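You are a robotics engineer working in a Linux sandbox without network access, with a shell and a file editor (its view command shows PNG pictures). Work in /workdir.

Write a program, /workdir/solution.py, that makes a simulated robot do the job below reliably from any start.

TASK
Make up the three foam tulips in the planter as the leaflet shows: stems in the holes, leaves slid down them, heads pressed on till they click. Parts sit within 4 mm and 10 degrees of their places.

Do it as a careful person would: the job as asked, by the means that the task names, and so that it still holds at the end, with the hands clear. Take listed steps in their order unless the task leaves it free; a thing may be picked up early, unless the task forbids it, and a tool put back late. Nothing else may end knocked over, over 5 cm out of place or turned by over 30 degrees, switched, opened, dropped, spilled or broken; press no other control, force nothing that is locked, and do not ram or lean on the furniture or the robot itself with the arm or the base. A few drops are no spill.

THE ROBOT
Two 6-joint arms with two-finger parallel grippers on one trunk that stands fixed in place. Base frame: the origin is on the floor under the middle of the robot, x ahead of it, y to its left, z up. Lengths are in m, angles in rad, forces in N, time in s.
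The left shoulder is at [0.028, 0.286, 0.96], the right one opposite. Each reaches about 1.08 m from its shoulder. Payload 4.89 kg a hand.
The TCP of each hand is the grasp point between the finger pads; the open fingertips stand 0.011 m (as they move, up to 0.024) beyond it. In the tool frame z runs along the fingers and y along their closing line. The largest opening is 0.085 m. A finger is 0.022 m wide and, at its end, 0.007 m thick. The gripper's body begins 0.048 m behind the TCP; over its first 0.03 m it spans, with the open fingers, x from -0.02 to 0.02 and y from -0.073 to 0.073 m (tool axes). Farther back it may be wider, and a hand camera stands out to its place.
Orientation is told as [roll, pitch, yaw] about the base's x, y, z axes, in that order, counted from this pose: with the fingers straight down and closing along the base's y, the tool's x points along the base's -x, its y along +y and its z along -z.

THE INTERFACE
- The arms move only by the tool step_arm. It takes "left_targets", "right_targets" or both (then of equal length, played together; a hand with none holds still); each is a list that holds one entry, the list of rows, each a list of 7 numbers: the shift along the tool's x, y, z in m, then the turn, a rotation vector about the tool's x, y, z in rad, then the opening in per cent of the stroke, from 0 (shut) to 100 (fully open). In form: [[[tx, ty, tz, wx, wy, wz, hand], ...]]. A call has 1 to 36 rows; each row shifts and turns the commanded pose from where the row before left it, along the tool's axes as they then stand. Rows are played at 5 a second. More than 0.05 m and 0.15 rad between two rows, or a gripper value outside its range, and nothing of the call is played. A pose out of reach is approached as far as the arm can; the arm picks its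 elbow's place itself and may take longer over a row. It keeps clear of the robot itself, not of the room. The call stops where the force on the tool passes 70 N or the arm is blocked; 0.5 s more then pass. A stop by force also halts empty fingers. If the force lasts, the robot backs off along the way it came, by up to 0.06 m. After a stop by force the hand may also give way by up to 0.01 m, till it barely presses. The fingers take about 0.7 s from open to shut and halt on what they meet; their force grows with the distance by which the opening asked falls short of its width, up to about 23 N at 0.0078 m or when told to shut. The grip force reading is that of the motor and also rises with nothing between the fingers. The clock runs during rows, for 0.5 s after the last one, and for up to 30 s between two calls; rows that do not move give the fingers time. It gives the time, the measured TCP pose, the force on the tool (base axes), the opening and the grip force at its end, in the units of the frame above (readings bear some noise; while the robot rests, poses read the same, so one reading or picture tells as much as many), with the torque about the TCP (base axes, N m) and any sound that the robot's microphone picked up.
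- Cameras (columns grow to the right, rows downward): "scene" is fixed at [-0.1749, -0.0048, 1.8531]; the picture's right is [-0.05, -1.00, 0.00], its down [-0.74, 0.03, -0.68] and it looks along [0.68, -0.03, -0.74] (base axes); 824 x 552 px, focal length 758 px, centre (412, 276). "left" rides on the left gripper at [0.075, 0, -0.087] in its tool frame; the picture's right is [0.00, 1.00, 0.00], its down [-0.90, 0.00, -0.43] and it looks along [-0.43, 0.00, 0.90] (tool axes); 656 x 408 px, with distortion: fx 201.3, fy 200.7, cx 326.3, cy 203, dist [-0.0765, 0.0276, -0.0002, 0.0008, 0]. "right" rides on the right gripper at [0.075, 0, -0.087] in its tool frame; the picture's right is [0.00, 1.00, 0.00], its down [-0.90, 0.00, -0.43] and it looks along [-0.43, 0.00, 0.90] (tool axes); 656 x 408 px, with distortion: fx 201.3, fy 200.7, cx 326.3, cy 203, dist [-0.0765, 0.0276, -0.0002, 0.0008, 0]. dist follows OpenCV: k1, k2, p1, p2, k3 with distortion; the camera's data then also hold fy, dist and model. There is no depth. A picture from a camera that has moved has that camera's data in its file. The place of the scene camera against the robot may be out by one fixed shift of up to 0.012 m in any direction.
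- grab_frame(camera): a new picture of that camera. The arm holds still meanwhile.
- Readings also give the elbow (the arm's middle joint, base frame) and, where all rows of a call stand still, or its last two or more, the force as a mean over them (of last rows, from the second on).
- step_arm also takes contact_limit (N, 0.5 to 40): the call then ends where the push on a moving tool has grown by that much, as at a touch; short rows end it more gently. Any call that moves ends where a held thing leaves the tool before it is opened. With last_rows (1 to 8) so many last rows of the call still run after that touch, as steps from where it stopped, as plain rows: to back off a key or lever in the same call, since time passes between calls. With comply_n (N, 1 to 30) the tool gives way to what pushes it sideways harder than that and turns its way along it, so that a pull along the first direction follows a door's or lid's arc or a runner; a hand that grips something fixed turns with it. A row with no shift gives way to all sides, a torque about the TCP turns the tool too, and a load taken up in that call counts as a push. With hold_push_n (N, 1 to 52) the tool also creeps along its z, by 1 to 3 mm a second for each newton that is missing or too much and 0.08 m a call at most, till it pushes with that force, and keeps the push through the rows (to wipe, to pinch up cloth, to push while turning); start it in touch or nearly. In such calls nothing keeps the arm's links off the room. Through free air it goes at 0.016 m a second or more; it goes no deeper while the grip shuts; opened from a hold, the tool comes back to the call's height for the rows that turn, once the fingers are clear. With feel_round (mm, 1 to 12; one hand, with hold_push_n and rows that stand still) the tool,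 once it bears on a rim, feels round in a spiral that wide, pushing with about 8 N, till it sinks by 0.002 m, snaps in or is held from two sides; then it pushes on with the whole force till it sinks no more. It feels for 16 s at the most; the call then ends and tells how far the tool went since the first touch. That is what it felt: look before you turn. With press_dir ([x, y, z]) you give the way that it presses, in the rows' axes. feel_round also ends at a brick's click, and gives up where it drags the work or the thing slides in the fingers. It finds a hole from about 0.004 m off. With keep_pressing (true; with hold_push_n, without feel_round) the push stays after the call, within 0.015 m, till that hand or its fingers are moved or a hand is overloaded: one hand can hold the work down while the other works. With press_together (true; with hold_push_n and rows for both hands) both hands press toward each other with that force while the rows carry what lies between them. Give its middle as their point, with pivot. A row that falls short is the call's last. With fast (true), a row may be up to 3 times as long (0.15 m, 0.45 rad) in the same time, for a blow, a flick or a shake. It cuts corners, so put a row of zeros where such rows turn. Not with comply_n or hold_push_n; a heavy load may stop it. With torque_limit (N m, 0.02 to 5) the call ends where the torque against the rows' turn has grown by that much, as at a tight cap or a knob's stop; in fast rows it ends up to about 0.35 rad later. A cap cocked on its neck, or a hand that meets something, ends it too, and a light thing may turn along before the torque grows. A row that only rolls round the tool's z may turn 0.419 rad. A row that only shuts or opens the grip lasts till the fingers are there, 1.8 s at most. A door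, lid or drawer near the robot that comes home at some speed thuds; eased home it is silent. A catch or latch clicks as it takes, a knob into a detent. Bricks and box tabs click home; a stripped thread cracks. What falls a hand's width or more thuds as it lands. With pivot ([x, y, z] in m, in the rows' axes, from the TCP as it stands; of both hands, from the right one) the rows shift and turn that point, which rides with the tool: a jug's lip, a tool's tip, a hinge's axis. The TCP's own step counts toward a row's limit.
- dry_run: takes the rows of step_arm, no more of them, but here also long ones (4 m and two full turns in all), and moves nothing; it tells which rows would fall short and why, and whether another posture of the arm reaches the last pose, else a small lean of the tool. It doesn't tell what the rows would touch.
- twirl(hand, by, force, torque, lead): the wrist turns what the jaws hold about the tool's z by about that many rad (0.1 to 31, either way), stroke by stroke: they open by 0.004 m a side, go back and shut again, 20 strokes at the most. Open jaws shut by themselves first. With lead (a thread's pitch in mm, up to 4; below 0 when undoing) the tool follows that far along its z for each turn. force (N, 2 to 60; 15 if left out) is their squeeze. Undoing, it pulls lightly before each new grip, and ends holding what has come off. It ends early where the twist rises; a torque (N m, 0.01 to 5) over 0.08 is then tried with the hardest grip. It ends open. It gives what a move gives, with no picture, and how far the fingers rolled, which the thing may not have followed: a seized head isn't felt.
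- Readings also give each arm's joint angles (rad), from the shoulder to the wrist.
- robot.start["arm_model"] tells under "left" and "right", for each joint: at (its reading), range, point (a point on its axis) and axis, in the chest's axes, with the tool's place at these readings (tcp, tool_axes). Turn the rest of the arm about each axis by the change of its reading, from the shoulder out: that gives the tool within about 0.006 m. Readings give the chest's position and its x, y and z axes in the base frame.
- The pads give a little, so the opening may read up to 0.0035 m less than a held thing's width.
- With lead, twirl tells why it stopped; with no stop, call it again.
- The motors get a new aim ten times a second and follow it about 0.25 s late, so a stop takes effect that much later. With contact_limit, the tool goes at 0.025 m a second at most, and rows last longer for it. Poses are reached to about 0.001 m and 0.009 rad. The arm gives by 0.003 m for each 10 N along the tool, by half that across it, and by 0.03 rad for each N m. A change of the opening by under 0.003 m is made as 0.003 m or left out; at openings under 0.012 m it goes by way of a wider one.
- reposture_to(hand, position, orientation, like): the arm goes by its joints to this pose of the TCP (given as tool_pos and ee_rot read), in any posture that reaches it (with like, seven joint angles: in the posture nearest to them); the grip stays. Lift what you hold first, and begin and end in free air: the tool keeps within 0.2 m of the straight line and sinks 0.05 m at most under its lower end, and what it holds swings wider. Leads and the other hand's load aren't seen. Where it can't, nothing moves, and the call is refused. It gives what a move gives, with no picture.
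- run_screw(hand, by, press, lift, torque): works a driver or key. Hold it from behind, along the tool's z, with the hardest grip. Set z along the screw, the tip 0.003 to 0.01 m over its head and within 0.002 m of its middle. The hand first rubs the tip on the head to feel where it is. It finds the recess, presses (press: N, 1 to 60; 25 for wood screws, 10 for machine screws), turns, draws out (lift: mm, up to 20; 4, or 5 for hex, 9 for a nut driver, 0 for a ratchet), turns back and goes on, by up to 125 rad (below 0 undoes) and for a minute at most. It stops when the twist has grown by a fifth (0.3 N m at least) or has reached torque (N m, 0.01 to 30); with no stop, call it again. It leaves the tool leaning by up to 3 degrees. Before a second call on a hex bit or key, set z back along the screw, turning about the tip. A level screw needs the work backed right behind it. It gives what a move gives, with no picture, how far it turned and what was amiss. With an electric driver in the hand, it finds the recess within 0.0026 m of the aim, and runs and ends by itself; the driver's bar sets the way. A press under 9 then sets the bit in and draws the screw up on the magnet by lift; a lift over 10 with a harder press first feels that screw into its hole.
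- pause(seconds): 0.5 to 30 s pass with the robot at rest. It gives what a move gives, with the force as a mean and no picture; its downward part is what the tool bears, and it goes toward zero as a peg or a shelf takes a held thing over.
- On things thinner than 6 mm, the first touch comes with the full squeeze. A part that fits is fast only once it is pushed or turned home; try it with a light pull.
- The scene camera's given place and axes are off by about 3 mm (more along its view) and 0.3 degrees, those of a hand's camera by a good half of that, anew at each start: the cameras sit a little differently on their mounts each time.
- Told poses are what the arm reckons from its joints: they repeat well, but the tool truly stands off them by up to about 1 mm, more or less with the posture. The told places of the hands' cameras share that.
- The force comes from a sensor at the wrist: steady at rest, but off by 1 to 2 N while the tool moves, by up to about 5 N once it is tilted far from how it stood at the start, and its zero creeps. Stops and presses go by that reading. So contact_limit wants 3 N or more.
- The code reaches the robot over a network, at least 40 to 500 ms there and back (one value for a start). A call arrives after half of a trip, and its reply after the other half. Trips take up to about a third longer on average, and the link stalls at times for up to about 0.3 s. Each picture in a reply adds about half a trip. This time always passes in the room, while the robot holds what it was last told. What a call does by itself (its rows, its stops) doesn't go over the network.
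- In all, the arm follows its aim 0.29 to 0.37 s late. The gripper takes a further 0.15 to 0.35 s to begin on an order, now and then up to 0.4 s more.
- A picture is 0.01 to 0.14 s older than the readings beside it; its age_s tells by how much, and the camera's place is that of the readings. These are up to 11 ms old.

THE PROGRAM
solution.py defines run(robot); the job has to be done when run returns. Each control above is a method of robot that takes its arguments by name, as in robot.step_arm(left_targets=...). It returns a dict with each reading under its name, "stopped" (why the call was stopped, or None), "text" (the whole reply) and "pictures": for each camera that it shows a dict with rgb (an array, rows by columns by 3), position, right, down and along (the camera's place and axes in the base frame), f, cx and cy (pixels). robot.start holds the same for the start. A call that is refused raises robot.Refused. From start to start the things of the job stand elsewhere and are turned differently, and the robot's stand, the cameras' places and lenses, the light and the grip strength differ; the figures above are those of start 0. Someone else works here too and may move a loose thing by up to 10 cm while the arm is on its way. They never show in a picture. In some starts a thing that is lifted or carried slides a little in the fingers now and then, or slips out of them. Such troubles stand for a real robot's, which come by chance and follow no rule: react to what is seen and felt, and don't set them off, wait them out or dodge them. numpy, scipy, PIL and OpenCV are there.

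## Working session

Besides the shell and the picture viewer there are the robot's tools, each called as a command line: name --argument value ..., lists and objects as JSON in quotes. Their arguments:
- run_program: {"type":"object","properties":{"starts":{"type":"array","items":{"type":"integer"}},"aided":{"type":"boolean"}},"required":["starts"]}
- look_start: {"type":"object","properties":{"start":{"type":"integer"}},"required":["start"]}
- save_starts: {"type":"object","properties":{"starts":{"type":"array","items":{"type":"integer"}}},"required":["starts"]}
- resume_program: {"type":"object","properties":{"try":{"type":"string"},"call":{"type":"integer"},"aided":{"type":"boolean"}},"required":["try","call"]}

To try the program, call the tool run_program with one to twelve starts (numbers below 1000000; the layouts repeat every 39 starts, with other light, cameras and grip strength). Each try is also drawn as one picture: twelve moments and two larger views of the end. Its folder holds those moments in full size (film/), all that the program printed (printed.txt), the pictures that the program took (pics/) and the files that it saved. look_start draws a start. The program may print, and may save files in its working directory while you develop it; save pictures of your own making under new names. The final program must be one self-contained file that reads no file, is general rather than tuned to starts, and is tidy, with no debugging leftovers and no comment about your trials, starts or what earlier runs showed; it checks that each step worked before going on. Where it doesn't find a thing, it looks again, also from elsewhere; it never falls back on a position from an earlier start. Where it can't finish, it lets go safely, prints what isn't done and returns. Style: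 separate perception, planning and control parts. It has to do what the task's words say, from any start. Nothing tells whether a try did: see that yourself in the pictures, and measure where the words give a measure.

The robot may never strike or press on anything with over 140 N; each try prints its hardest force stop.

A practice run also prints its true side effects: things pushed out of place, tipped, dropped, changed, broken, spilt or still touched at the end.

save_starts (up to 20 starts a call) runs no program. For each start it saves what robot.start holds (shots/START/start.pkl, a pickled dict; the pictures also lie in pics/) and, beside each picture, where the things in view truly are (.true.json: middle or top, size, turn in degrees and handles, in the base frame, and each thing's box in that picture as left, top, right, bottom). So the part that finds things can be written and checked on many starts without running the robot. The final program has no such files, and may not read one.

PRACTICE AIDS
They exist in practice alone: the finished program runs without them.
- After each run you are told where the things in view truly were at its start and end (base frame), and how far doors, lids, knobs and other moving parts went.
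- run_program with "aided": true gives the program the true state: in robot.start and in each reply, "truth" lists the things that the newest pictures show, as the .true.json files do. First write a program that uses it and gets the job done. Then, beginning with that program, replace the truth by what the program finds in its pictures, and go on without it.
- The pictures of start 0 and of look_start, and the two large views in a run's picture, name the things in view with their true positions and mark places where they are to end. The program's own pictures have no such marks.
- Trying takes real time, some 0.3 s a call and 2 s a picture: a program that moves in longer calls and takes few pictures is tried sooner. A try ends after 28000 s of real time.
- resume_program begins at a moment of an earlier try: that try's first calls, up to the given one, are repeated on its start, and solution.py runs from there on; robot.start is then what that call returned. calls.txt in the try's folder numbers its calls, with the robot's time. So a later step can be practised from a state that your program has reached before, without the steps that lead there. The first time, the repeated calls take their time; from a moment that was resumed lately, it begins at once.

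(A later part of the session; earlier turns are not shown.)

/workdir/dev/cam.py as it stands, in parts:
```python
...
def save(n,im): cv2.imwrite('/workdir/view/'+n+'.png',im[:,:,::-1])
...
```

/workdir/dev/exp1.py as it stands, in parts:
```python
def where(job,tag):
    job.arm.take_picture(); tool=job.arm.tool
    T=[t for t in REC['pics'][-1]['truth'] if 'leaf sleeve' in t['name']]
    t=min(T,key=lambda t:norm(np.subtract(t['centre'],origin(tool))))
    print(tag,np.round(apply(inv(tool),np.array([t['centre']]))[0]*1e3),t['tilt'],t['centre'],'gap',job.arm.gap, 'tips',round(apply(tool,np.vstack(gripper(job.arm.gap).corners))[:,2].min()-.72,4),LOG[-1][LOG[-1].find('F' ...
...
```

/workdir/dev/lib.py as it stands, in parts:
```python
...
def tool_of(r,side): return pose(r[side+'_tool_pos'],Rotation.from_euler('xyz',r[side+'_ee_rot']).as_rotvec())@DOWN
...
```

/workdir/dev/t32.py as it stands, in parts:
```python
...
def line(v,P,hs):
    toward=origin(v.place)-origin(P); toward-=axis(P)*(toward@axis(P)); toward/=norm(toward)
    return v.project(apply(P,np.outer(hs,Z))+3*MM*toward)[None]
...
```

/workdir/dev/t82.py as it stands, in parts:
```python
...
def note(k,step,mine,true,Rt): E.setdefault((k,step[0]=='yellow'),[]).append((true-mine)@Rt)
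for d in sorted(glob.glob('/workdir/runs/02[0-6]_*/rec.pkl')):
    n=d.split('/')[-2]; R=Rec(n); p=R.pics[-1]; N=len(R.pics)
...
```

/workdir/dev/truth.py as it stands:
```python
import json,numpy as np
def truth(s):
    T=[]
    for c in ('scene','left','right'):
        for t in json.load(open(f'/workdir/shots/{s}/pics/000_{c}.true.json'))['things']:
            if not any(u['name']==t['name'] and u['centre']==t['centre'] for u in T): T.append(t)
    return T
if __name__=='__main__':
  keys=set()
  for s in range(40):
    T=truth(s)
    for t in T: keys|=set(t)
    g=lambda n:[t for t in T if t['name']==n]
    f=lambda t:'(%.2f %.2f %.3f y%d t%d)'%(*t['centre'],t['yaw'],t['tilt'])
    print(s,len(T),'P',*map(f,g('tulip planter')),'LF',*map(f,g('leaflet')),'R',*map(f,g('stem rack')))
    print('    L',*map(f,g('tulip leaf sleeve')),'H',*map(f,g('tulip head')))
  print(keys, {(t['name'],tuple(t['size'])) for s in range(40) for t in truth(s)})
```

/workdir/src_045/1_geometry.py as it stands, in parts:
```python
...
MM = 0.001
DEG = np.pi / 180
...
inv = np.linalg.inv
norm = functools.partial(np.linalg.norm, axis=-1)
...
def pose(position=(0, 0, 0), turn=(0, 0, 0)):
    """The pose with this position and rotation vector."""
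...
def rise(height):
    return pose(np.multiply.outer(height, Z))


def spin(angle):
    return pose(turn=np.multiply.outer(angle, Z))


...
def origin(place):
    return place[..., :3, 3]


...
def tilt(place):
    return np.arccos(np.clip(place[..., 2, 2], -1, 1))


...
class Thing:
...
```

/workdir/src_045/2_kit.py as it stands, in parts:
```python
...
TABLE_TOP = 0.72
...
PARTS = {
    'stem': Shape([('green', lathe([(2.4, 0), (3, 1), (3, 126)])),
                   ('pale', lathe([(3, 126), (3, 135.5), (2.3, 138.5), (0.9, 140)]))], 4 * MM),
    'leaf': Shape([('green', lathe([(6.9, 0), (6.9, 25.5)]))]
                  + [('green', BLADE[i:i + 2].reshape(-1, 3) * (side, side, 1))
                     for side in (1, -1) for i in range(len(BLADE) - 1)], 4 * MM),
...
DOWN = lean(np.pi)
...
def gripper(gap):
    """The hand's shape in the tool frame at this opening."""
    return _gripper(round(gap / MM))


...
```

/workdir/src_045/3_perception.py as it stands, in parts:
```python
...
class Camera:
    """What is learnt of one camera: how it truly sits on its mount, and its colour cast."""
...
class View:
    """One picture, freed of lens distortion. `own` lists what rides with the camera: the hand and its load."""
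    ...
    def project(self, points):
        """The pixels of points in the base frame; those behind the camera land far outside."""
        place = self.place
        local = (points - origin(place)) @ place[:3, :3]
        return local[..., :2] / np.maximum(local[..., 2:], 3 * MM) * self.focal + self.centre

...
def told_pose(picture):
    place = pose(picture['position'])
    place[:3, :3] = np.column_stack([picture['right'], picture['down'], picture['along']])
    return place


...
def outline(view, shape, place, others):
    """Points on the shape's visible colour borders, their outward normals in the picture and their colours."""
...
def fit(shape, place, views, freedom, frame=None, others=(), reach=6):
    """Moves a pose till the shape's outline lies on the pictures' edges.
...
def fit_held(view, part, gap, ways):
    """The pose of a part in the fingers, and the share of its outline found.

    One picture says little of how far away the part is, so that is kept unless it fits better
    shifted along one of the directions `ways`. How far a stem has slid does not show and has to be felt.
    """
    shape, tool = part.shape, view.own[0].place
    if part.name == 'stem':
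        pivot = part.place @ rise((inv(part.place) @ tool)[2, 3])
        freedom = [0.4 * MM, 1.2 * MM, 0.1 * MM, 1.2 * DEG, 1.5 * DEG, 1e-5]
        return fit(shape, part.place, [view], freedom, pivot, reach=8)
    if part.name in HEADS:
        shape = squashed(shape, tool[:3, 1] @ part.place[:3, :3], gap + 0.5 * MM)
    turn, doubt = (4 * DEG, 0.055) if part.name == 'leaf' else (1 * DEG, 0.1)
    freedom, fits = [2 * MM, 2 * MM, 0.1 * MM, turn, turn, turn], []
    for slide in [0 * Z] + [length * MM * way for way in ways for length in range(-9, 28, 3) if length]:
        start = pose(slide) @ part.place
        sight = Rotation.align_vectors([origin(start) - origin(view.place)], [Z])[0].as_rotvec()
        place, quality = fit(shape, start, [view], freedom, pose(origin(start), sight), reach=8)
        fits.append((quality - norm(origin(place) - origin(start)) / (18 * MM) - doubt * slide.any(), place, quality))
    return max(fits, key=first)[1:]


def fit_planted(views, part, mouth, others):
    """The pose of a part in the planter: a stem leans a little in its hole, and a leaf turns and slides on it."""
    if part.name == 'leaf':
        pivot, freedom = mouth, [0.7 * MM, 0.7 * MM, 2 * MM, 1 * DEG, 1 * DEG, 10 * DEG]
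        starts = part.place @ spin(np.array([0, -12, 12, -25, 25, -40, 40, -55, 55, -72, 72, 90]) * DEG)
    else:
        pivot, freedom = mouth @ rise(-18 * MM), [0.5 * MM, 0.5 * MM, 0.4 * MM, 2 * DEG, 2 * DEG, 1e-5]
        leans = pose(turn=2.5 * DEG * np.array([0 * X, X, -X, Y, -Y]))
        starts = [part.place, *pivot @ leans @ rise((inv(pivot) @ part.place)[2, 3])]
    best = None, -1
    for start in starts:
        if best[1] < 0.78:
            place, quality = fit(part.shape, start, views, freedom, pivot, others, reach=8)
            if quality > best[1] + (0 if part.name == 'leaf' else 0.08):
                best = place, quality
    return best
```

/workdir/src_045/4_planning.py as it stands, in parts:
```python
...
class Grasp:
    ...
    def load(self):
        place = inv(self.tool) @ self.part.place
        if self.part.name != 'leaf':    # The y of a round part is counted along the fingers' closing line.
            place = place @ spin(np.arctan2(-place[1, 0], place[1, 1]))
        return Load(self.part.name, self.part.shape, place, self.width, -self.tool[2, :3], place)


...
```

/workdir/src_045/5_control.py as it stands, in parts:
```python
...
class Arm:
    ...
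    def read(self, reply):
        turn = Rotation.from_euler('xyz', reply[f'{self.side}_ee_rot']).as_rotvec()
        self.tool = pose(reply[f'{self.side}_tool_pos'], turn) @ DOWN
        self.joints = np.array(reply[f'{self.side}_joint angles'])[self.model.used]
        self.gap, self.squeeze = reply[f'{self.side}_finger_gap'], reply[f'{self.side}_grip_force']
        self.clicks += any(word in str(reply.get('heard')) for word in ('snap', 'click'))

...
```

```bash
cd /workdir; cat dev/rec.py dev/base.py 2>/dev/null | head -70; grep -n "class View" -A50 src/3_perception.py | head -90; grep -n "class Camera" -A40 src/*.py | head -60; grep -n "^def fit(" -A62 src/3_perception.py; grep -n "def hold" -A16 src/5_control.py; grep -n "def log_held" -A14 dev/shim.py
```

```text
from lib import *
SH={'table':TABLE,'leaflet':LEAFLET,'planter':PLANTER,'rack':RACK,'board':BOARD,**PARTS}
class FakeArm:
    def __init__(s,st,side):
        s.model=ArmModel(st,side); s.tool=tool_of(st,side); s.joints=np.array(st[side+'_joint angles'])[s.model.used]; s.gap=.085; s.side=side; s.load=None
    def goto(s,T,q=None):
        s.tool=T; s.joints=s.model.solve(T[None])[0][0] if q is None else q
class Rec:
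    def __init__(s,d):
        d=glob.glob('/workdir/runs/'+d)[0]; s.r=pickle.load(open(d+'/rec.pkl','rb')); s.pics=s.r['pics']; s.start=s.r['start']; s.cams={c:Camera() for c in('scene','left','right')}
    def view(s,i,own=True):
        p=s.pics[i]; p['rgb']=cv2.imdecode(p['png'],1); c=p['side']; cam=s.cams[c]
        if own and c!='scene':
            q=[q for q in s.pics if q['side']==c][-1]
            if 'seat' in q: cam.seat=q['seat']; cam.cast=q['cast']
        hand=[] if c=='scene' else [Thing('hand',gripper(p.get('gap',.085)),p['tool'] if 'tool' in p else tool_of(s.start,c))]
        v=View(p,cam,hand); v.p=p; return v
    def bench(s,i):
        p=s.pics[i]; T=[Thing(n,SH[n],P) for n,P in p['things']]; B=Bench(T[0].place,T[1].place,T[2].place); k=len(p['fitted'])
        rest=T[3:len(T)-k]; B.holders=[t for t in rest if t.name in('rack','board')]; B.loose=[t for t in rest if t.name in PARTS]
        B.fitted=dict(zip(p['fitted'],T[len(T)-k:])); B.surveyed=True; return B
    def planner(s,i):
        p=s.pics[i]; w=p['side']; o='left' if w=='right' else 'right'; A={k:FakeArm(s.start,k) for k in(w,o)}
        q=A[o].model.parked; A[o].goto(A[o].model.tools(q[None])[0],q); A[w].goto(p['tool']); A[w].gap=p['gap']
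        return Planner(A[w],A[o],s.bench(i))
def why(P,tool,gap,close=()):
    q,st=P.model.solve(tool[None]); hand=gripper(gap); out={'strain':round(float(st[0]),1),'all':round(float(P.clearance(tool[None],q,gap,close)[0])*1e3,1)}
    out['floor']=round((apply(tool,np.vstack(hand.corners))[:,2].min()-TABLE_TOP)*1e3,1)
    balls=P.model.balls(q)[0]
    for t in P.bench.things():
        pts=apply(inv(tool),t.cloud); d=hand.distance(pts); b=(cKDTree(t.cloud).query(balls)[0]-P.model.ball_radii).min()
        if d.min()<.012: out[t.name+'@']=(round(d.min()*1e3,1),np.round(pts[d.argmin()]*1e3).tolist())
        if b<.025: out[t.name+'_arm']=round(b*1e3)
    out['trunk']=round(float((TRUNK.distance(balls[8:])-P.model.ball_radii[8:]).min())*1e3)
    return {k:(float(v) if isinstance(v,np.floating) else v) for k,v in out.items()}
import numpy as np, cv2, pickle, time
from scipy.spatial.transform import Rotation as Rot
R0=np.diag([-1.,1,-1])
def rz(a): return Rot.from_rotvec([0,0,a]).as_matrix()
def ry(a): return Rot.from_rotvec([0,a,0]).as_matrix()
def rx(a): return Rot.from_rotvec([a,0,0]).as_matrix()
def ori(yaw,pitch=0,roll=0): return rz(yaw)@ry(pitch)@rx(roll)@R0
class Arm:
    def __init__(s,robot,side):
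        s.robot=robot; s.side=side; s.grip=100; s.take(robot.start); s.sync()
    def take(s,r):
        s.r=r
        s.p=np.array(r[s.side+'_tool_pos']); s.R=Rot.from_euler('xyz',r[s.side+'_ee_rot']).as_matrix()@R0
        s.gap=r[s.side+'_finger_gap']; s.F=np.array(r[s.side+'_wrist_force'])
    def sync(s): s.cp=s.p.copy(); s.cR=s.R.copy()
    def rows(s,p,R,step,turn,p0,R0_,grip):
        rv=Rot.from_matrix(R0_.T@R).as_rotvec()
        n=int(max(1,np.ceil(np.linalg.norm(p-p0)/step),np.ceil(np.linalg.norm(rv)/turn)))
        out=[];Rc=R0_
        for i in range(n):
            out.append([*map(float,Rc.T@(p-p0)/n),*map(float,rv/n),float(grip)])
            Rc=Rc@Rot.from_rotvec(rv/n).as_matrix()
        return out
    def play(s,rows,**kw):
        for i in range(0,len(rows),36):
            r=s.robot.step_arm(**{s.side+'_targets':[rows[i:i+36]]},**kw); s.take(r)
            if r['stopped']: break
        return r
    def move(s,p,R=None,step=.04,turn=.14,hold=0,**kw):
        p=np.array(p,float); R=s.cR if R is None else R
        rows=s.rows(p,R,step,turn,s.cp,s.cR,s.grip)+[[0]*6+[s.grip]]*hold
        r=s.play(rows,**kw)
        s.cp=p;s.cR=R
        if r['stopped']: s.sync()
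        print('move',np.round(p,4),'err',np.round((s.p-p)*1e3,1),np.round(np.degrees(Rot.from_matrix(s.R@R.T).as_rotvec()),2),'F',s.F,'gap',s.gap,'t',r['clock'],r['stopped'],list(r.get('pictures',{})))
35:class View:
36-    """One picture, freed of lens distortion. `own` lists what rides with the camera: the hand and its load."""
37-
38-    def __init__(self, picture, camera, own=()):
39-        self.camera, self.own = camera, own
40-        self.told = told_pose(picture)
41-        self.focal = np.array([picture['f'], picture.get('fy', picture['f'])])
42-        self.centre = np.array([picture['cx'], picture['cy']])
43-        self.rgb = np.asarray(picture['rgb'], np.float32)
44-        self.size = self.rgb.shape[1::-1]
45-        self.inside = np.ones(self.rgb.shape[:2], np.float32)
46-        if picture.get('dist') is not None:
47-            lens = np.array([[self.focal[0], 0, self.centre[0]], [0, self.focal[1], self.centre[1]], [0, 0, 1]])
48-            maps = cv2.initUndistortRectifyMap(lens, np.asarray(picture['dist'], float), None, lens, self.size,
49-                                               cv2.CV_32FC1)
50-            self.rgb = cv2.remap(self.rgb, *maps, cv2.INTER_CUBIC).clip(0, 255)
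51-            self.inside = cv2.remap(self.inside, *maps, cv2.INTER_NEAREST)
52-        smooth = cv2.GaussianBlur(self.rgb, (0, 0), 0.6) + 6
53-        self.chroma = np.log(smooth[..., ::2] / smooth[..., 1:2])
54-        self.light = smooth.max(-1) / np.percentile(smooth[..., 1], 75)
55-        self.glare = ramp(smooth[..., 1], 238, 254)
56-        self.colour_maps = {}
57-
58-    @property
59-    def place(self):
60-        return self.told @ self.camera.seat
61-
62-    def project(self, points):
63-        """The pixels of points in the base frame; those behind the camera land far outside."""
64-        place = self.place
65-        local = (points - origin(place)) @ place[:3, :3]
66-        return local[..., :2] / np.maximum(local[..., 2:], 3 * MM) * self.focal + self.centre
67-
68-    def rays(self, pixels):
69-        flat = (pixels - self.centre) / self.focal
70-        return np.concatenate([flat, np.ones_like(flat[..., :1])], -1) @ self.place[:3, :3].T
71-
72-    def colour(self, name):
73-        key = (name, *self.camera.cast)
74-        if key not in self.colour_maps:
75-            red, blue = np.moveaxis(self.chroma - self.camera.cast.astype(np.float32), -1, 0)
76-            fits = COLOURS[name](red, blue, self.light)
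77-            if name in LIGHT_COLOURS:
78-                fits += (0.5 - fits) * self.glare
79-            if name == 'green':
80-                # A thin stem that is blurred into the table behind it shows only a tinge.
81-                tinge = ramp(red, -0.04, -0.09) * ramp(blue, -0.03, -0.08)
82-                fits = np.maximum(fits, tinge * ramp(cv2.blur(blue, (7, 7)), -0.2, -0.12))
83-            self.colour_maps[key] = fits * self.inside
84-        return self.colour_maps[key]
85-
src/3_perception.py:27:class Camera:
src/3_perception.py-28-    """What is learnt of one camera: how it truly sits on its mount, and its colour cast."""
src/3_perception.py-29-
src/3_perception.py-30-    def __init__(self):
src/3_perception.py-31-        self.seat = np.eye(4)
src/3_perception.py-32-        self.cast = np.array([-0.05, 0.05])
src/3_perception.py-33-
src/3_perception.py-34-
src/3_perception.py-35-class View:
src/3_perception.py-36-    """One picture, freed of lens distortion. `own` lists what rides with the camera: the hand and its load."""
src/3_perception.py-37-
src/3_perception.py-38-    def __init__(self, picture, camera, own=()):
src/3_perception.py-39-        self.camera, self.own = camera, own
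src/3_perception.py-40-        self.told = told_pose(picture)
src/3_perception.py-41-        self.focal = np.array([picture['f'], picture.get('fy', picture['f'])])
src/3_perception.py-42-        self.centre = np.array([picture['cx'], picture['cy']])
src/3_perception.py-43-        self.rgb = np.asarray(picture['rgb'], np.float32)
src/3_perception.py-44-        self.size = self.rgb.shape[1::-1]
src/3_perception.py-45-        self.inside = np.ones(self.rgb.shape[:2], np.float32)
src/3_perception.py-46-        if picture.get('dist') is not None:
src/3_perception.py-47-            lens = np.array([[self.focal[0], 0, self.centre[0]], [0, self.focal[1], self.centre[1]], [0, 0, 1]])
src/3_perception.py-48-            maps = cv2.initUndistortRectifyMap(lens, np.asarray(picture['dist'], float), None, lens, self.size,
src/3_perception.py-49-                                               cv2.CV_32FC1)
src/3_perception.py-50-            self.rgb = cv2.remap(self.rgb, *maps, cv2.INTER_CUBIC).clip(0, 255)
src/3_perception.py-51-            self.inside = cv2.remap(self.inside, *maps, cv2.INTER_NEAREST)
src/3_perception.py-52-        smooth = cv2.GaussianBlur(self.rgb, (0, 0), 0.6) + 6
src/3_perception.py-53-        self.chroma = np.log(smooth[..., ::2] / smooth[..., 1:2])
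src/3_perception.py-54-        self.light = smooth.max(-1) / np.percentile(smooth[..., 1], 75)
src/3_perception.py-55-        self.glare = ramp(smooth[..., 1], 238, 254)
src/3_perception.py-56-        self.colour_maps = {}
src/3_perception.py-57-
src/3_perception.py-58-    @property
src/3_perception.py-59-    def place(self):
src/3_perception.py-60-        return self.told @ self.camera.seat
src/3_perception.py-61-
src/3_perception.py-62-    def project(self, points):
src/3_perception.py-63-        """The pixels of points in the base frame; those behind the camera land far outside."""
src/3_perception.py-64-        place = self.place
src/3_perception.py-65-        local = (points - origin(place)) @ place[:3, :3]
src/3_perception.py-66-        return local[..., :2] / np.maximum(local[..., 2:], 3 * MM) * self.focal + self.centre
src/3_perception.py-67-
279:def fit(shape, place, views, freedom, frame=None, others=(), reach=6):
280-    """Moves a pose till the shape's outline lies on the pictures' edges.
281-
282-    `freedom` holds how far it may plausibly shift along and turn about the axes of `frame`, and `reach`
283-    how many pixels it may be out. Returns the pose and the share of its outline that was found.
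284-    """
285-    frame = pose(origin(place)) if frame is None else frame
286-    freedom, change = np.asarray(freedom, float), np.zeros(6)
287-    for slack in (reach, reach * 0.7, max(reach / 3, 3), 3, 2, 2):
288-        now = frame @ pose(change[:3], change[3:]) @ inv(frame) @ place
289-        matrix, vector = np.eye(6), -change / freedom
290-        found, total = 0, 0
291-        for view in views:
292-            points, normals, colours = outline(view, shape, now, others)
293-            if len(points) < 6:
294-                continue
295-            pixels = view.project(points)
296-            miss, sure = find_edges(view, pixels, normals, colours, int(np.ceil(slack)))
297-            moves = [np.broadcast_to(a, points.shape) for a in frame[:3, :3].T]
298-            moves += [np.cross(a, points - origin(frame)) for a in frame[:3, :3].T]
299-            slopes = np.column_stack([((view.project(points + 1e-5 * move) - pixels) * normals).sum(1) * 1e5
300-                                      for move in moves]) * freedom
301-            blur = np.hypot(0.5, 0.4 * MM * view.focal[0] / norm(points - origin(view.place)))
302-            weight = sure ** 2 / (1 + (miss / (blur * slack / 2)) ** 2) / blur ** 2 * min(0.6, 40 / len(points))
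303-            # An outline that is too wide or too narrow all round says nothing of the pose.
304-            evenly = weight / (weight.sum() + 4)
305-            matrix += (slopes.T * weight) @ (slopes - evenly @ slopes)
306-            vector += (slopes.T * weight) @ (miss - evenly @ miss)
307-            found += (ramp(sure, 0.1, 0.35) * ramp(np.abs(miss) / blur, 2.5, 1.5)).sum()
308-            total += len(points)
309-        change += np.linalg.solve(matrix, vector) * freedom
310-    return frame @ pose(change[:3], change[3:]) @ inv(frame) @ place, found / (total + 8)
311-
312-
313-# --- The planter ---------------------------------------------------------------------------------
314-
315-def hole_pose(planter, hole):
316-    """The mouth of a hole, counted from 0 to 2."""
317-    return planter @ pose([(hole - 1) * HOLE_SPACING, 0, SOIL_HEIGHT])
318-
319-
320-def find_hole(view, mouth, others):
321-    """The middle of the dark spot of an empty hole near the pose `mouth`, or None."""
322-    grid = Grid(mouth @ rise(-2 * MM), 12 * MM, 0.3 * MM)
323-    pixels = view.project(grid.points)
324-    if sample(view.clear, pixels).min() < 0.5 or view.hides(origin(mouth @ rise(4 * MM))[None], others)[0]:
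325-        return None
326-    green = sample(view.rgb[..., 1], pixels)
327-    dark = 1 - green / max(np.median(green), 1)
328-    smooth = cv2.GaussianBlur(dark, (0, 0), 5)
329-    _, depth, _, cell = cv2.minMaxLoc(smooth)
330-    spot = grid.points[cell[::-1]]
331-    for _ in range(3):
332-        weight = ramp(dark, 0.4 * depth, 0.8 * depth) * (norm(grid.points - spot) < 5.5 * MM)
333-        spot = np.tensordot(weight, grid.points, 2) / weight.sum() if weight.any() else spot
334-    radius = np.sqrt(weight.sum() / np.pi) * grid.cell
335-    return spot if depth > 0.3 and 2 * MM < radius < 5 * MM and norm(spot - origin(mouth)) < 9 * MM else None
336-
337-
338-def fit_planter(views, planter, others):
339-    return fit(SOIL, planter, views, [8 * MM, 8 * MM, 1e-5, 1e-5, 1e-5, 0.1], others=others)
340-
341-
96:    def hold(self):
97-        """Tightens a slack grip. Returns whether there is something between the fingers."""
98-        for _ in range(2):
99-            if self.squeeze < FIRM_GRIP:
100-                self.grip(self.opening - 4 * MM if self.opening > 16 * MM else 0)
101-        return self.gap > 2 * MM and self.squeeze > 1
102-
103-    def release(self, opening):
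104-        """Lets go and draws the fingers back."""
105-        self.load = None
106-        self.grip(opening)
107-        self.move(self.tool @ rise(-60 * MM))
108-
109-    def retake(self, load):
110-        """Shuts the fingers, and holds a load again if it has clung to one of them."""
111-        self.grip(squeeze_for(load.name, load.width))
112-        if self.hold():
35:def log_held(job, view, part, quality, share):
36-    REC['pics'][-1].update(prior=job.arm.load.place.copy(), held=part.place.copy(), name=part.name)
37-    log('  held', quality, share, job.arm.gap / MM, part, 'd', (origin(part.place) - origin(job.arm.held.place)) / MM)
38-
39-
40-def log_end(job):
41-    b = job.bench
42-    if b and not STATE.get('ended'):
43-        STATE['ended'] = 1
44-        for (n, h), p in b.fitted.items(): log('END', n, h, Thing(n, p.shape, b.seat(n, h)), b.error(p, h)[0] / MM, b.error(p, h)[1] / DEG, (n, h) not in job.presses)
45-
46-
47-FAULTS = dict(slide=0, drop=0, moved=0)
48-RNG = np.random.default_rng(int(time.time() * 1e6) % 2 ** 32)
49-_pick, _track = Job.pick, Job.track
```

```bash
cd /workdir; sed -n 1,50p src/4_planning.py; grep -n -i "leaf" src/2_kit.py | head -30; grep -n "def placing" -A45 src/4_planning.py; grep -n "def set_down" -A50 src/6_job.py; grep -n "^HOVER" src/*.py
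```

```text
# =============================================================================
# Planning
# =============================================================================

ROOMY = 20 * MM          # clearances are not measured beyond this
STANDOFF = 70 * MM       # how far before a grasp the hand stops for a last look
HOVER = 25 * MM          # how far over its socket a part is lined up
SLIP = 20 * MM           # how far a load may have slid down unnoticed
BERTH = 90 * MM          # how far from everything a load is rather carried, since it may swing out in the fingers
EYE = np.array([75, 0, -87]) * MM
PINCH_POINT = np.array([25, 0, 67]) * MM    # where a blade is pinched to turn a leaf
PINCH_GAP, PINCH_OPENING = 15 * MM, 36 * MM
PINCH_PLAY = 3.5 * DEG   # by how much a pinched leaf lags behind the fingers
TRUNK = Shape([('robot', box((-170, 180), (-560, 560), (0, 810))), ('robot', box((-140, -40), (-40, 40), (0, 1900)))])

# For each kind of part: the heights over its foot at which it may be held for fitting, and its width there.
GRIPS = {'stem': ((116 * MM, 100 * MM), 6 * MM), 'leaf': ((25 * MM, 31 * MM, 14 * MM), 19 * MM),
         **dict.fromkeys(HEADS, ((35 * MM,), 34.5 * MM))}


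def opening_for(width):
    """The opening with which the fingers come to a thing of this width and leave it."""
    return np.clip(width + 12 * MM, 24 * MM, STROKE)


def squeeze_for(name, width):
    """The opening to ask for so as to hold a part firmly. The heads are soft and give a good deal."""
    squeeze = width - (13 * MM if name in HEADS else 6.5 * MM)
    return squeeze * (squeeze > 5 * MM)


@dataclass
class Grasp:
    cost: float
    part: Thing
    tool: np.ndarray
    width: float

    @property
    def standoff(self):
        return self.tool @ rise(-STANDOFF)

    @property
    def load(self):
        place = inv(self.tool) @ self.part.place
        if self.part.name != 'leaf':    # The y of a round part is counted along the fingers' closing line.
            place = place @ spin(np.arctan2(-place[1, 0], place[1, 1]))
        return Load(self.part.name, self.part.shape, place, self.width, -self.tool[2, :3], place)


31:    'leaf': Shape([('green', lathe([(6.9, 0), (6.9, 25.5)]))]
38:LYING = {'stem': [(90 * DEG, 0)], 'leaf': [(87 * DEG, 90 * DEG), (70 * DEG, 0)],
55:LEAFLET = Shape([('cream', prism([(0, 0), (153, 265), (193, 0)], 210))], 12 * MM)
57:# What the leaflet shows. The planter's x runs from left to right as seen from its printed side,
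59:STEPS = [(name, hole) for name in ('stem', 'leaf') for hole in (0, 2, 1)] + [('pink', 0), ('white', 2), ('yellow', 1)]
60:LEAF_TURN = 64 * DEG
362:    def placing(self, load, gone=()):
363-        """The best hole for a load and the best turn about it, as (cost, hole, turn)."""
364-        best = (np.inf, None, None)
365-        turns = np.arange(0, 360, 180 if load.name == 'leaf' else 15) * DEG
366-        for hole in self.bench.open_holes(load.name):
367-            socket, depth = self.bench.socket(load.name, hole)
368-            stages = ([(0 * Z, back * MM, load.release) for back in (0, 20, 50)]
369-                      + [(up * Z, 0, load.width) for up in (depth, depth + HOVER)])
370-            close = [self.bench.fitted['stem', hole]] if load.name != 'stem' else []
371-            cost = self.rate(socket @ rise(-depth) @ spin(turns) @ inv(load.place), stages, close, gone)
372-            if cost.min() < best[0] - 0.5:
373-                best = (cost.min(), hole, turns[cost.argmin()])
374-        return best
375-
376-    def plan(self, part):
377-        """The best grasp for bringing a part to its place, as (cost, grasp); the cost is inf if there is none."""
378-        best = (np.inf, None)
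379-        for grasp in self.grasps(part):
380-            if grasp.cost < best[0] - 0.5:
381-                cost = grasp.cost + self.placing(grasp.load, [part])[0]
382-                if cost < best[0] and self.can_come_to(grasp):
383-                    best = (cost, grasp)
384-        return best
385-
386-    def can_come_to(self, grasp):
387-        return self.route(grasp.standoff, gap=opening_for(grasp.width)) is not None
388-
389-    def crowding(self, clouds):
390-        """The cost of leaving each cloud of points on the table: it should be free, inward and near the planter."""
391-        bench = self.bench
392-        room = cKDTree(np.vstack([thing.cloud for thing in bench.things()])[:, :2]).query(clouds[..., :2])[0].min(1)
393-        edge = bench.inside(clouds).min(1)
394-        away = norm(clouds.mean(1) - origin(bench.planter.place))
395-        cost = 8 * ramp(room, 0.09, 0.01) + 3 * ramp(edge, 0.13, 0.04) + 4 * away
396-        return np.where(np.minimum(room, edge) > 20 * MM, cost, np.inf)
397-
398-    def resting_places(self, load):
399-        """Ways to leave the load on the table, best first, as (tool pose, pose in which the part comes to rest).
400-
401-        A stem is laid down, or leant over so that it falls the right way. Other parts are rather stood up.
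402-        """
403-        spots = apply(self.bench.table.place, box(np.arange(-0.4, 0.41, 0.02), np.arange(-0.15, 0.14, 0.02), [0]))
404-        chosen, hanging = [], self.arm.tool @ load.place
405-        for spot in spots[np.argsort(self.crowding(spots[:, None]))]:
406-            if len(chosen) < 10 and all(norm(spot - other) > 0.05 for other in chosen):
407-                chosen.append(spot)
300:    def set_down(self):
301-        """Puts the load on a free part of the table, if possible where it can be taken up well."""
302-        arm, load, planner = self.arm, self.arm.load, self.planner
303-        ways = planner.resting_places(load)
304-        ways[:8] = sorted(ways[:8], key=lambda way: max(planner.plan(Thing(load.name, load.shape, way[1]))[0], CRAMPED))
305-        for tool, _ in ways:
306-            legs = planner.route(rise(50 * MM) @ tool)
307-            if legs:
308-                arm.follow(legs)
309-                if not arm.feel(rise(8 * MM) @ tool, step=4 * MM):
310-                    arm.feel(rise(-8 * MM) @ tool, step=1.5 * MM)
311-                log('SET DOWN', arm.held, origin(arm.tool)[2] - origin(tool)[2]) #DEBUG
312-                self.bench.loose.append(arm.held)
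313-                self.pending = None
314-                arm.release(load.release)
315-                if load.name == 'leaf':
316-                    arm.retake(load)
317-                return
318-        raise Setback(f'there is nowhere to put the {load.name} part')
319-
320-    def nudge(self, part):
321-        """Pushes a lying part over the table to where there is more room about it. Returns whether it could."""
322-        arm, way = self.arm, self.planner.nudge(part)
323-        if way is None or self.planner.route(way[0] @ rise(-STANDOFF), gap=1 * MM) is None:
324-            return False
325-        log('DRAG', part, way[1] / MM, tilt(way[0] @ DOWN) / DEG) #DEBUG
326-        tool = self.come_to(part, way[0], 0)
327-        arm.feel(tool, step=4 * MM)
328-        log('  DRAG touch', (origin(arm.tool) - origin(tool)) / MM) #DEBUG
329-        arm.feel(pose(way[1]) @ arm.tool, 5, 3 * MM)
330-        arm.move(arm.tool @ rise(-STANDOFF))
331-        return True
332-
333-    def make_room(self, parts, limit):
334-        """Moves one of these cramped parts to a free place, or else a part near them. Returns whether it did."""
335-        def distance(part):
336-            return min(norm(part.middle - cramped.middle) for cramped in parts)
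337-
338-        near = sorted((part for part in self.bench.loose if part not in parts and distance(part) < 0.12), key=distance)
339-        for group in (parts, *([part] for part in near)):
340-            grasps = [grasp for part in group if part.name != 'stem' or is_lying(part.place)
341-                      for grasp in self.planner.grasps(part) + self.planner.holds(part) if grasp.cost < limit]
342-            for grasp in sorted(grasps, key=lambda grasp: grasp.cost)[:8]:
343-                if self.planner.can_come_to(grasp):
344-                    self.pick(grasp)
345-                    self.set_down()
346-                    return True
347-        return np.isinf(limit) and any(self.nudge(part) for part in parts if is_lying(part.place))
348-
349-    # --- Fitting ---------------------------------------------------------------------------------
350-
src/4_planning.py:7:HOVER = 25 * MM          # how far over its socket a part is lined up
```

```bash
cd /workdir/dev; cat lib.py | head -30; cat > t110.py <<'E'
from lib import *
import json
from PIL import Image
D='/workdir/runs/046_start258/pics/'
def pic(i):
    p=json.load(open(D+f'{i:03d}_right.json')); p['rgb']=np.array(Image.open(D+f'{i:03d}_right.png').convert('RGB')); return p
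st=pickle.load(open(glob.glob('/workdir/shots/*/start.pkl')[0],'rb'))
MOUNT=inv(tool_of(st,'right'))@told_pose(st['pictures']['right'])
cam=Camera()
def view(i,gap):
    p=pic(i); T=told_pose(p)@inv(MOUNT); return View(p,cam,[Thing('hand',gripper(gap),T)]),T
v,T=view(115,.031)
print('tool',origin(T),tilt(T@DOWN)/DEG)
G=T@rise(.07)
print('grasp tcp',origin(G), TABLE_TOP)
best=None
for a in range(0,180,15):
  for dx in (-.008,0,.008):
    P=pose([*(origin(G)[:2]+dx*G[:2,0]),TABLE_TOP])@spin(a*DEG)
    Q,q=fit(PARTS['leaf'],P,[v],[5*MM,5*MM,1e-5,1e-5,1e-5,.2],reach=8)
    if best is None or q>best[0]: best=(q,Q)
print(best[0],origin(best[1]))
L=inv(G)@best[1]; L[1,3]=0; print(np.round(L,3))
pickle.dump(L,open('/tmp/L.pkl','wb'))
ims=[]
down=-G[2,:3]
for i in (124,128,130):
    v,T=view(i,.016)
    fd=T[:3,:3]@down
    ways=[-Z,fd][:1+(fd[2]>-.94)]
    P,q=fit_held(v,Thing('leaf',PARTS['leaf'],T@L),.016,ways)
    print(i,'q',q,'tool tilt',tilt(T@DOWN)/DEG,'tcp',origin(T),'foot',origin(P),'tilt',tilt(P)/DEG,'d',(origin(P)-origin(T@L))*1e3)
    L=inv(T)@P; down=-T[2,:3]
    im=v.rgb.astype(np.uint8).copy()
    pts,_,_=outline(v,PARTS['leaf'],P,())
    im=cv2.resize(im[150:350,226:426],None,fx=3,fy=3,interpolation=cv2.INTER_CUBIC)
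    for u in (v.project(pts)-(226,150)+.5)*3: cv2.circle(im,tuple(map(int,u)),1,(255,0,0),-1)
    ims.append(im)
Image.fromarray(np.hstack(ims)).save('/tmp/h.png')
E
python t110.py
```

```text
import sys,glob,pickle,time,os
for f in sorted(glob.glob('/workdir/src/[0-9]_*.py')): exec(compile(open(f).read(),f,'exec'))
import cam as C
log=lambda *a:None
from truth import truth
np.set_printoptions(precision=2,suppress=True,linewidth=170)
def tool_of(r,side): return pose(r[side+'_tool_pos'],Rotation.from_euler('xyz',r[side+'_ee_rot']).as_rotvec())@DOWN
def start_views(s):
    st=pickle.load(open(f'/workdir/shots/{s}/start.pkl','rb')); cams={c:Camera() for c in st['pictures']}
    return st,cams,[View(p,cams[c],[] if c=='scene' else [Thing('hand',gripper(.085),tool_of(st,c))]) for c,p in st['pictures'].items()]
def tpose(t,h): return pose(np.array(t['centre'])-Z*h)@spin(t['yaw']*DEG)
def overlay(view,items,k=4,r=45,centre=None,others=(),gamma=.8):
    c=view.project(items[0].middle if centre is None else centre); M=np.array([[-1/k,0,c[0]+r],[0,-1/k,c[1]+r]])
    im=cv2.warpAffine((255*(view.rgb/255)**gamma).astype(np.uint8),M,(int(2*r*k),)*2,flags=cv2.INTER_CUBIC|cv2.WARP_INVERSE_MAP)
    for t in items:
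        pts,n,col=outline(view,t.shape,t.place,others)
        for q in (c+r-view.project(pts))*k: cv2.circle(im,tuple(np.round(q).astype(int)),1,(255,0,0),-1)
    return im
tool [0.45 0.06 0.82] 0.0
grasp tcp [0.45 0.06 0.75] 0.72
0.8288731756805866 [0.44 0.06 0.72]
[[ 1.   -0.01  0.01 -0.  ]
 [-0.01 -1.   -0.01  0.  ]
 [ 0.01  0.01 -1.    0.03]
 [ 0.    0.    0.    1.  ]]
124 q 0.704380554149195 tool tilt 0.5517607307944775 tcp [0.45 0.05 0.83] foot [0.44 0.05 0.79] tilt 1.2568964528376556 d [-2.26  0.32 -0.38]
128 q 0.4872820949401287 tool tilt 0.2694841072621684 tcp [ 0.81 -0.17  0.98] foot [ 0.81 -0.17  0.92] tilt 2.020995378396555 d [ -1.03  -0.7  -21.68]
130 q 0.42718144106447564 tool tilt 4.124275602163319 tcp [ 0.81 -0.17  0.94] foot [ 0.81 -0.17  0.89] tilt 2.8018490626297954 d [-0.56 -0.38 -0.41]
```

View /tmp/h.png

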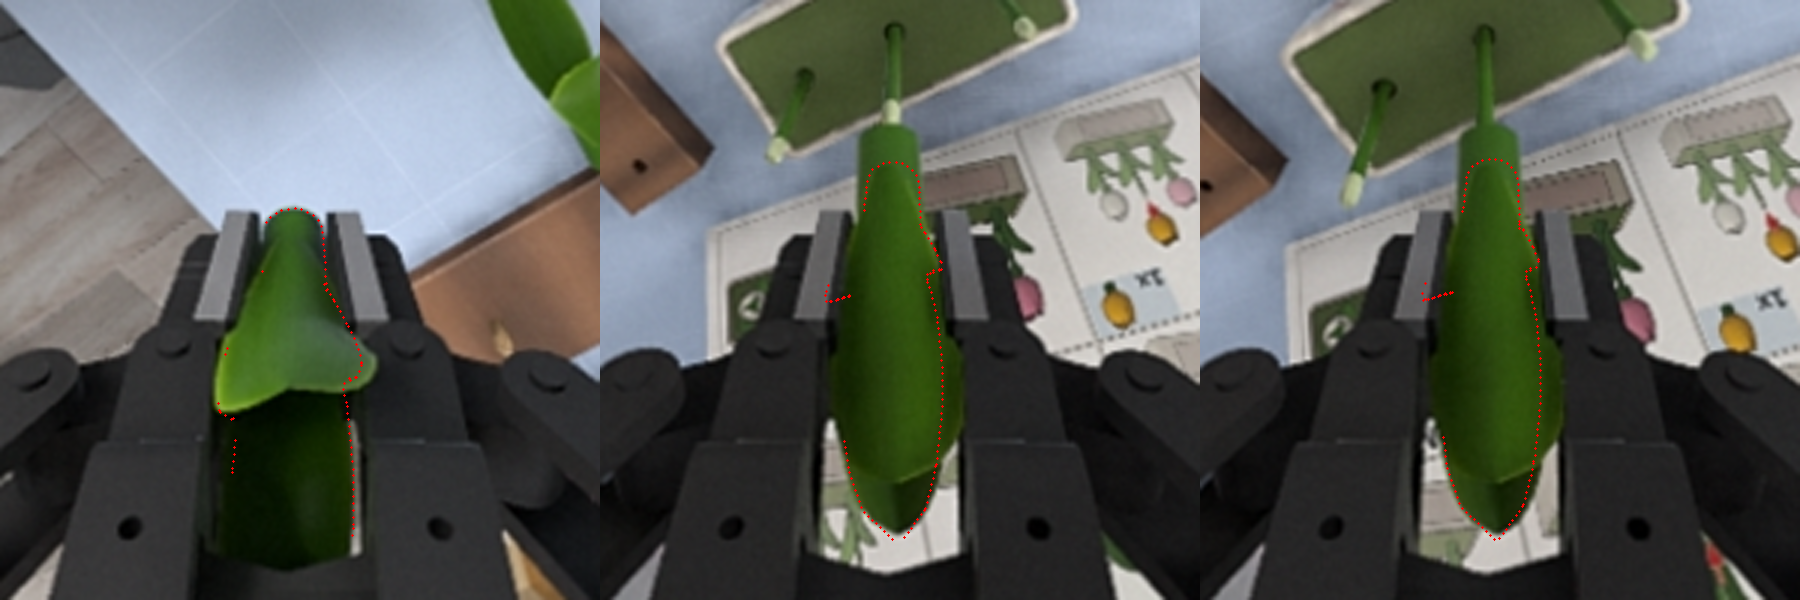

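```bash
cd /workdir/dev; cat > t111.py <<'E'
exec(open('t110.py').read().split('ims=[]')[0])
v,T=view(124,.016); P,q=fit_held(v,Thing('leaf',PARTS['leaf'],T@L),.016,[-Z]); L=inv(T)@P
ims=[]
for i in (128,130):
    v,T=view(i,.016); t0=time.time(); R=[]
    fr=[2*MM,2*MM,.1*MM,4*DEG,4*DEG,4*DEG]
    for sw in range(-50,51,10):
        for s in range(0,37,4):
            start=T@pose(turn=sw*DEG*Y)@inv(T)@pose(-Z*s*MM)@T@L
            sight=Rotation.align_vectors([origin(start)-origin(v.place)],[Z])[0].as_rotvec()
            P,q=fit(PARTS['leaf'],start,[v],fr,pose(origin(start),sight),reach=8)
            R.append((q,sw,s,norm(origin(P)-origin(start))*1e3,P))
    R.sort(key=lambda r:-r[0]); print(i,time.time()-t0)
    for r in R[:8]: print('  ',np.round(r[:4],2),origin(inv(T)@r[4])*1e3,tilt(r[4])/DEG)
    im=v.rgb.astype(np.uint8).copy()
    pts,_,_=outline(v,PARTS['leaf'],R[0][4],())
    im=cv2.resize(im[150:350,226:426],None,fx=3,fy=3,interpolation=cv2.INTER_CUBIC)
    for u in (v.project(pts)-(226,150)+.5)*3: cv2.circle(im,tuple(map(int,u)),1,(255,0,0),-1)
    ims.append(im)
Image.fromarray(np.hstack(ims)).save('/tmp/h.png')
E
python t111.py; ls ../runs/*/rec.pkl | sed 's/.*runs.//;s/_.*//' | uniq -c | tr '\n' ' '; nproc
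```

```text
tool [0.45 0.06 0.82] 0.0
grasp tcp [0.45 0.06 0.75] 0.72
0.8288731756805866 [0.44 0.06 0.72]
[[ 1.   -0.01  0.01 -0.  ]
 [-0.01 -1.   -0.01  0.  ]
 [ 0.01  0.01 -1.    0.03]
 [ 0.    0.    0.    1.  ]]
128 2.338411808013916
   [ 0.91 30.   16.    4.67] [20.63 -3.3  39.99] 27.64721204333328
   [ 0.91 30.   12.    1.03] [22.42 -3.22 38.08] 28.029379053151843
   [ 0.88 20.    8.    5.97] [19.71 -3.27 40.51] 27.520514824659728
   [ 0.83 30.    8.    3.95] [24.32 -3.07 36.43] 28.84720282093915
   [ 0.79 20.   12.    2.84] [18.24 -3.33 42.76] 24.87971822074389
   [ 0.74 20.   16.    1.26] [16.55 -3.33 45.06] 21.576597253670943
   [ 0.72 40.   16.    1.54] [30.38 -2.9  36.25] 41.764251754072376
   [ 0.71 10.   12.    6.59] [14.14 -3.3  46.76] 18.5456144244336
130 2.346579074859619
   [ 0.91 30.   16.    4.73] [21.14 -3.24 39.53] 24.84090076927379
   [ 0.88 20.    8.    5.76] [19.92 -3.21 40.28] 24.730267435062864
   [ 0.87 30.   12.    0.49] [23.13 -3.13 37.86] 25.14051520282627
   [ 0.82 30.    8.    4.  ] [24.72 -3.11 36.24] 25.94522309401038
   [ 0.81 20.   12.    2.6 ] [18.68 -3.26 42.48] 21.857653121116318
   [ 0.75 20.   16.    1.12] [17.   -3.24 44.65] 19.357554566375523
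   [ 0.73 10.   12.    6.42] [14.61 -3.28 46.57] 16.073389837058272
   [ 0.72 40.   16.    1.69] [30.73 -3.1  35.65] 38.329156851143004
      1 008       8 009       1 010       8 011       4 012       6 013      12 014      12 015      12 020      11 021      10 022      10 023      10 024       2 025       2 026       1 030      12 031       1 032       1 033       1 034       1 035       1 036       1 037      12 038       2 040 2
```

View /tmp/h.png

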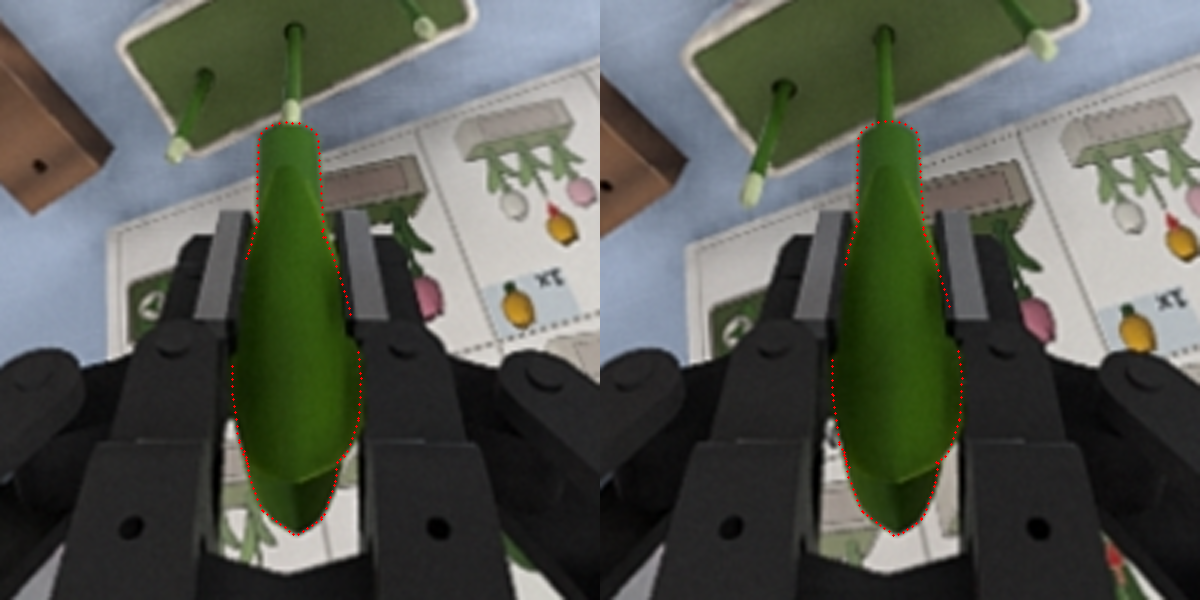

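```bash
cd /workdir; python3 - <<'E'
p='src/3_perception.py'; s=open(p).read()
old=s[s.index("    turn, doubt = (4 * DEG, 0.055)"):s.index("def fit_planted")]
new='''    turn, doubt = (4 * DEG, 0.055) if part.name == 'leaf' else (1 * DEG, 0.1)

    def fit_from(start, penalty):
        sight = Rotation.align_vectors([origin(start) - origin(view.place)], [Z])[0].as_rotvec()
        place, quality = fit(shape, start, [view], [2 * MM, 2 * MM, 0.1 * MM, turn, turn, turn],
                             pose(origin(start), sight), reach=8)
        return quality - norm(origin(place) - origin(start)) / (18 * MM) - penalty, place, quality

    fits = [fit_from(part.place, 0)] + [fit_from(pose(length * MM * way) @ part.place, doubt)
                                        for way in ways for length in range(-9, 28, 3) if length]
    if part.name == 'leaf' and max(fits, key=first)[2] < 0.65:
        swings = tool @ pose(turn=np.outer([-40, -30, -20, 20, 30, 40], DEG * Y)) @ inv(tool)
        swung = [fit_from(swing @ rise(-length * MM) @ part.place, 0.25) for swing in swings for length in range(0, 21, 4)]
        fits += [found for found in swung if found[2] > 0.7]
    return max(fits, key=first)[1:]


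'''
s=s.replace(old,new)
s=s.replace("""    shifted along one of the directions `ways`. How far a stem has slid does not show and has to be felt.
""","""    shifted along one of the directions `ways`, or, for a leaf, far better swung about the fingers' closing line.
    How far a stem has slid does not show and has to be felt.
""")
open(p,'w').write(s)
E
grep -n "def rise" -A4 src/1_geometry.py; grep -n "def pose" -A12 src/1_geometry.py; grep -n "def step\|def run\|def work\|def do" -A48 src/6_job.py | sed -n 1,130p
cd dev; cat > t112.py <<'E'
import sys; from rec import *
old={}; exec(open('/workdir/dev/final_045.py').read(),old)
n=0;t0=time.time(); Q=[]
for d in sorted(glob.glob('/workdir/runs/'+sys.argv[1]+'_*/rec.pkl')):
    d=os.path.dirname(d); R=Rec(os.path.basename(d))
    for i,p in enumerate(R.pics[:300]):
        if p.get('name')!='leaf' or 'held' not in p: continue
        if time.time()-t0>100: break
        v=R.view(i); part=Thing('leaf',PARTS['leaf'],p['tool']@p['prior'])
        P,q=fit_held(v,part,p['gap'],[-Z]); n+=1; Q.append(q)
        sw=Rotation.from_matrix((inv(part.place)@P)[:3,:3]).magnitude()/DEG
        if sw>11 or q<.45:
            P0,q0=old['fit_held'](v,part,p['gap'],[-Z])
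            T=[t for t in p.get('truth') or [] if 'leaf sleeve' in t['name']]
            c=origin(P@rise(.0375)); t=min(T,key=lambda t:norm(np.subtract(t['centre'],c))) if T else None
            print(os.path.basename(d),i,'sw %.0f q %.2f q0 %.2f'%(sw,q,q0),'tilt new %.0f old %.0f'%(tilt(P)/DEG,tilt(P0)/DEG),t and ('true',t['tilt'],'err new %.1f old %.1f'%(norm(t['centre']-c)*1e3,norm(t['centre']-origin(P0@rise(.0375)))*1e3)),flush=True)
print(n,np.percentile(Q,[5,25,50,75]))
E
(OMP_NUM_THREADS=1 python t112.py '03[18]' > /tmp/a.txt 2>&1 & OMP_NUM_THREADS=1 python t112.py '02[0-4]' > /tmp/b.txt 2>&1; wait); cat /tmp/a.txt /tmp/b.txt; python t110.py | tail -3
```

```text
42:def rise(height):
43-    return pose(np.multiply.outer(height, Z))
44-
45-
46-def spin(angle):
31:def pose(position=(0, 0, 0), turn=(0, 0, 0)):
32-    """The pose with this position and rotation vector."""
33-    position, turn = np.broadcast_arrays(np.asarray(position, float), np.asarray(turn, float))
34-    stack = position.shape[:-1]
35-    out = np.zeros(stack + (4, 4))
36-    out[..., :3, :3] = Rotation.from_rotvec(turn.reshape(-1, 3).copy()).as_matrix().reshape(stack + (3, 3))
37-    out[..., :3, 3] = position
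38-    out[..., 3, 3] = 1
39-    return out
40-
41-
42-def rise(height):
43-    return pose(np.multiply.outer(height, Z))
586:    def work(self):
587-        self.find_bench()
588-        in_doubt, most = True, 0
589-        while self.idle < PATIENCE:
590-            try:
591-                if in_doubt:
592-                    self.recover()
593-                in_doubt = False
594-                if not self.advance():
595-                    return
596-            except TROUBLES as trouble:
597-                print(f'Setback: {trouble}')
598-                log('SETBACK', trouble, '' if isinstance(trouble, Setback) else 'EXC ' + traceback.format_exc()) #DEBUG
599-                in_doubt = True
600-            self.idle = 0 if len(self.bench.fitted) > most else self.idle + 1
601-            most = max(most, len(self.bench.fitted))
602-        raise Setback('no more progress is being made')
603-
604-    def let_go(self):
605-        """Puts down what is still in the hand: on a free place if there is one, else on whatever is below."""
606-        arm = self.arm
607-        if arm.load:
608-            try:
609-                self.set_down()
610-            except Setback:
611-                arm.feel(rise(TABLE_TOP - arm.held.cloud[:, 2].min()) @ arm.tool, step=4 * MM)
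612-                arm.release(STROKE)
613-
614-    def withdraw(self):
615-        arm = self.arm
616-        if arm:
617-            self.let_go()
618-            self.set_fingers(STROKE)
619-            self.park()
620-
621-    def shortcomings(self):
622-        """What is not as the task asks."""
623-        for step in STEPS:
624-            part = self.bench and self.bench.fitted.get(step)
625-            label = f'the {step[0]}{" head" * (step[0] in HEADS)} of tulip {step[1] + 1}'
626-            if not part:
627-                yield f'{label} is not fitted'
628-                continue
629-            shift, turn = self.bench.error(part, step[1])
630-            # A stem hardly shows once its head is on, and the head then speaks for it.
631-            headed = any((name, step[1]) in self.bench.fitted for name in HEADS)
632-            if shift > 4 * MM and not (step[0] == 'stem' and headed):
633-                yield f'{label} is {shift / MM:.1f} mm from its place'
634-            if step[0] == 'leaf' and abs(turn) > 10 * DEG:
--
639:    def run(self):
640-        for stage in (self.work, self.withdraw):
641-            try:
642-                stage()
643-            except TROUBLES as trouble:
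644-                print(f'Stopping: {trouble}')
645-                log('STOP', trouble, '' if isinstance(trouble, Setback) else 'EXC ' + traceback.format_exc()) #DEBUG
646-            log_end(self) #DEBUG
647-        missing = list(self.shortcomings())
648-        print(f'Not done: {"; ".join(missing)}.' if missing else 'The three tulips are made up.')
649-
650-
651:def run(robot):
652-    Job(robot).run()
031_start186 58 sw 8 q 0.26 q0 0.26 tilt new 2 old 2 ('true', 4, 'err new 25.8 old 25.8')
031_start186 59 sw 5 q 0.38 q0 0.38 tilt new 3 old 3 ('true', 5, 'err new 22.9 old 22.9')
031_start186 61 sw 5 q 0.25 q0 0.25 tilt new 4 old 4 ('true', 6, 'err new 13.7 old 13.7')
031_start186 62 sw 3 q 0.40 q0 0.40 tilt new 27 old 27 ('true', 31, 'err new 12.9 old 12.9')
038_start192 35 sw 1 q 0.07 q0 0.07 tilt new 0 old 0 ('true', 87, 'err new 291.8 old 291.8')
038_start192 68 sw 0 q 0.07 q0 0.07 tilt new 0 old 0 ('true', 0, 'err new 197.4 old 197.4')
038_start197 31 sw 0 q 0.04 q0 0.04 tilt new 0 old 0 ('true', 87, 'err new 269.8 old 269.8')
247 [0.58 0.75 0.81 0.86]
021_start107 34 sw 5 q 0.29 q0 0.29 tilt new 2 old 2 ('true', 0, 'err new 50.5 old 50.5')
022_start118 85 sw 2 q 0.10 q0 0.10 tilt new 2 old 2 ('true', 0, 'err new 294.6 old 294.6')
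022_start118 107 sw 0 q 0.06 q0 0.06 tilt new 0 old 0 ('true', 0, 'err new 161.6 old 161.6')
022_start127 46 sw 1 q 0.19 q0 0.19 tilt new 1 old 1 ('true', 0, 'err new 162.1 old 162.1')
277 [0.72 0.79 0.82 0.86]
124 q 0.704380554149195 tool tilt 0.5517607307944775 tcp [0.45 0.05 0.83] foot [0.44 0.05 0.79] tilt 1.2568964528376556 d [-2.26  0.32 -0.38]
128 q 0.9078928905389121 tool tilt 0.2694841072621684 tcp [ 0.81 -0.17  0.98] foot [ 0.79 -0.18  0.94] tilt 28.029379053073125 d [-19.64  -9.63  -5.77]
130 q 0.8687182071018564 tool tilt 4.124275602163319 tcp [ 0.81 -0.17  0.94] foot [ 0.79 -0.18  0.9 ] tilt 24.79510604105906 d [-0.3  -0.07 -0.15]
```

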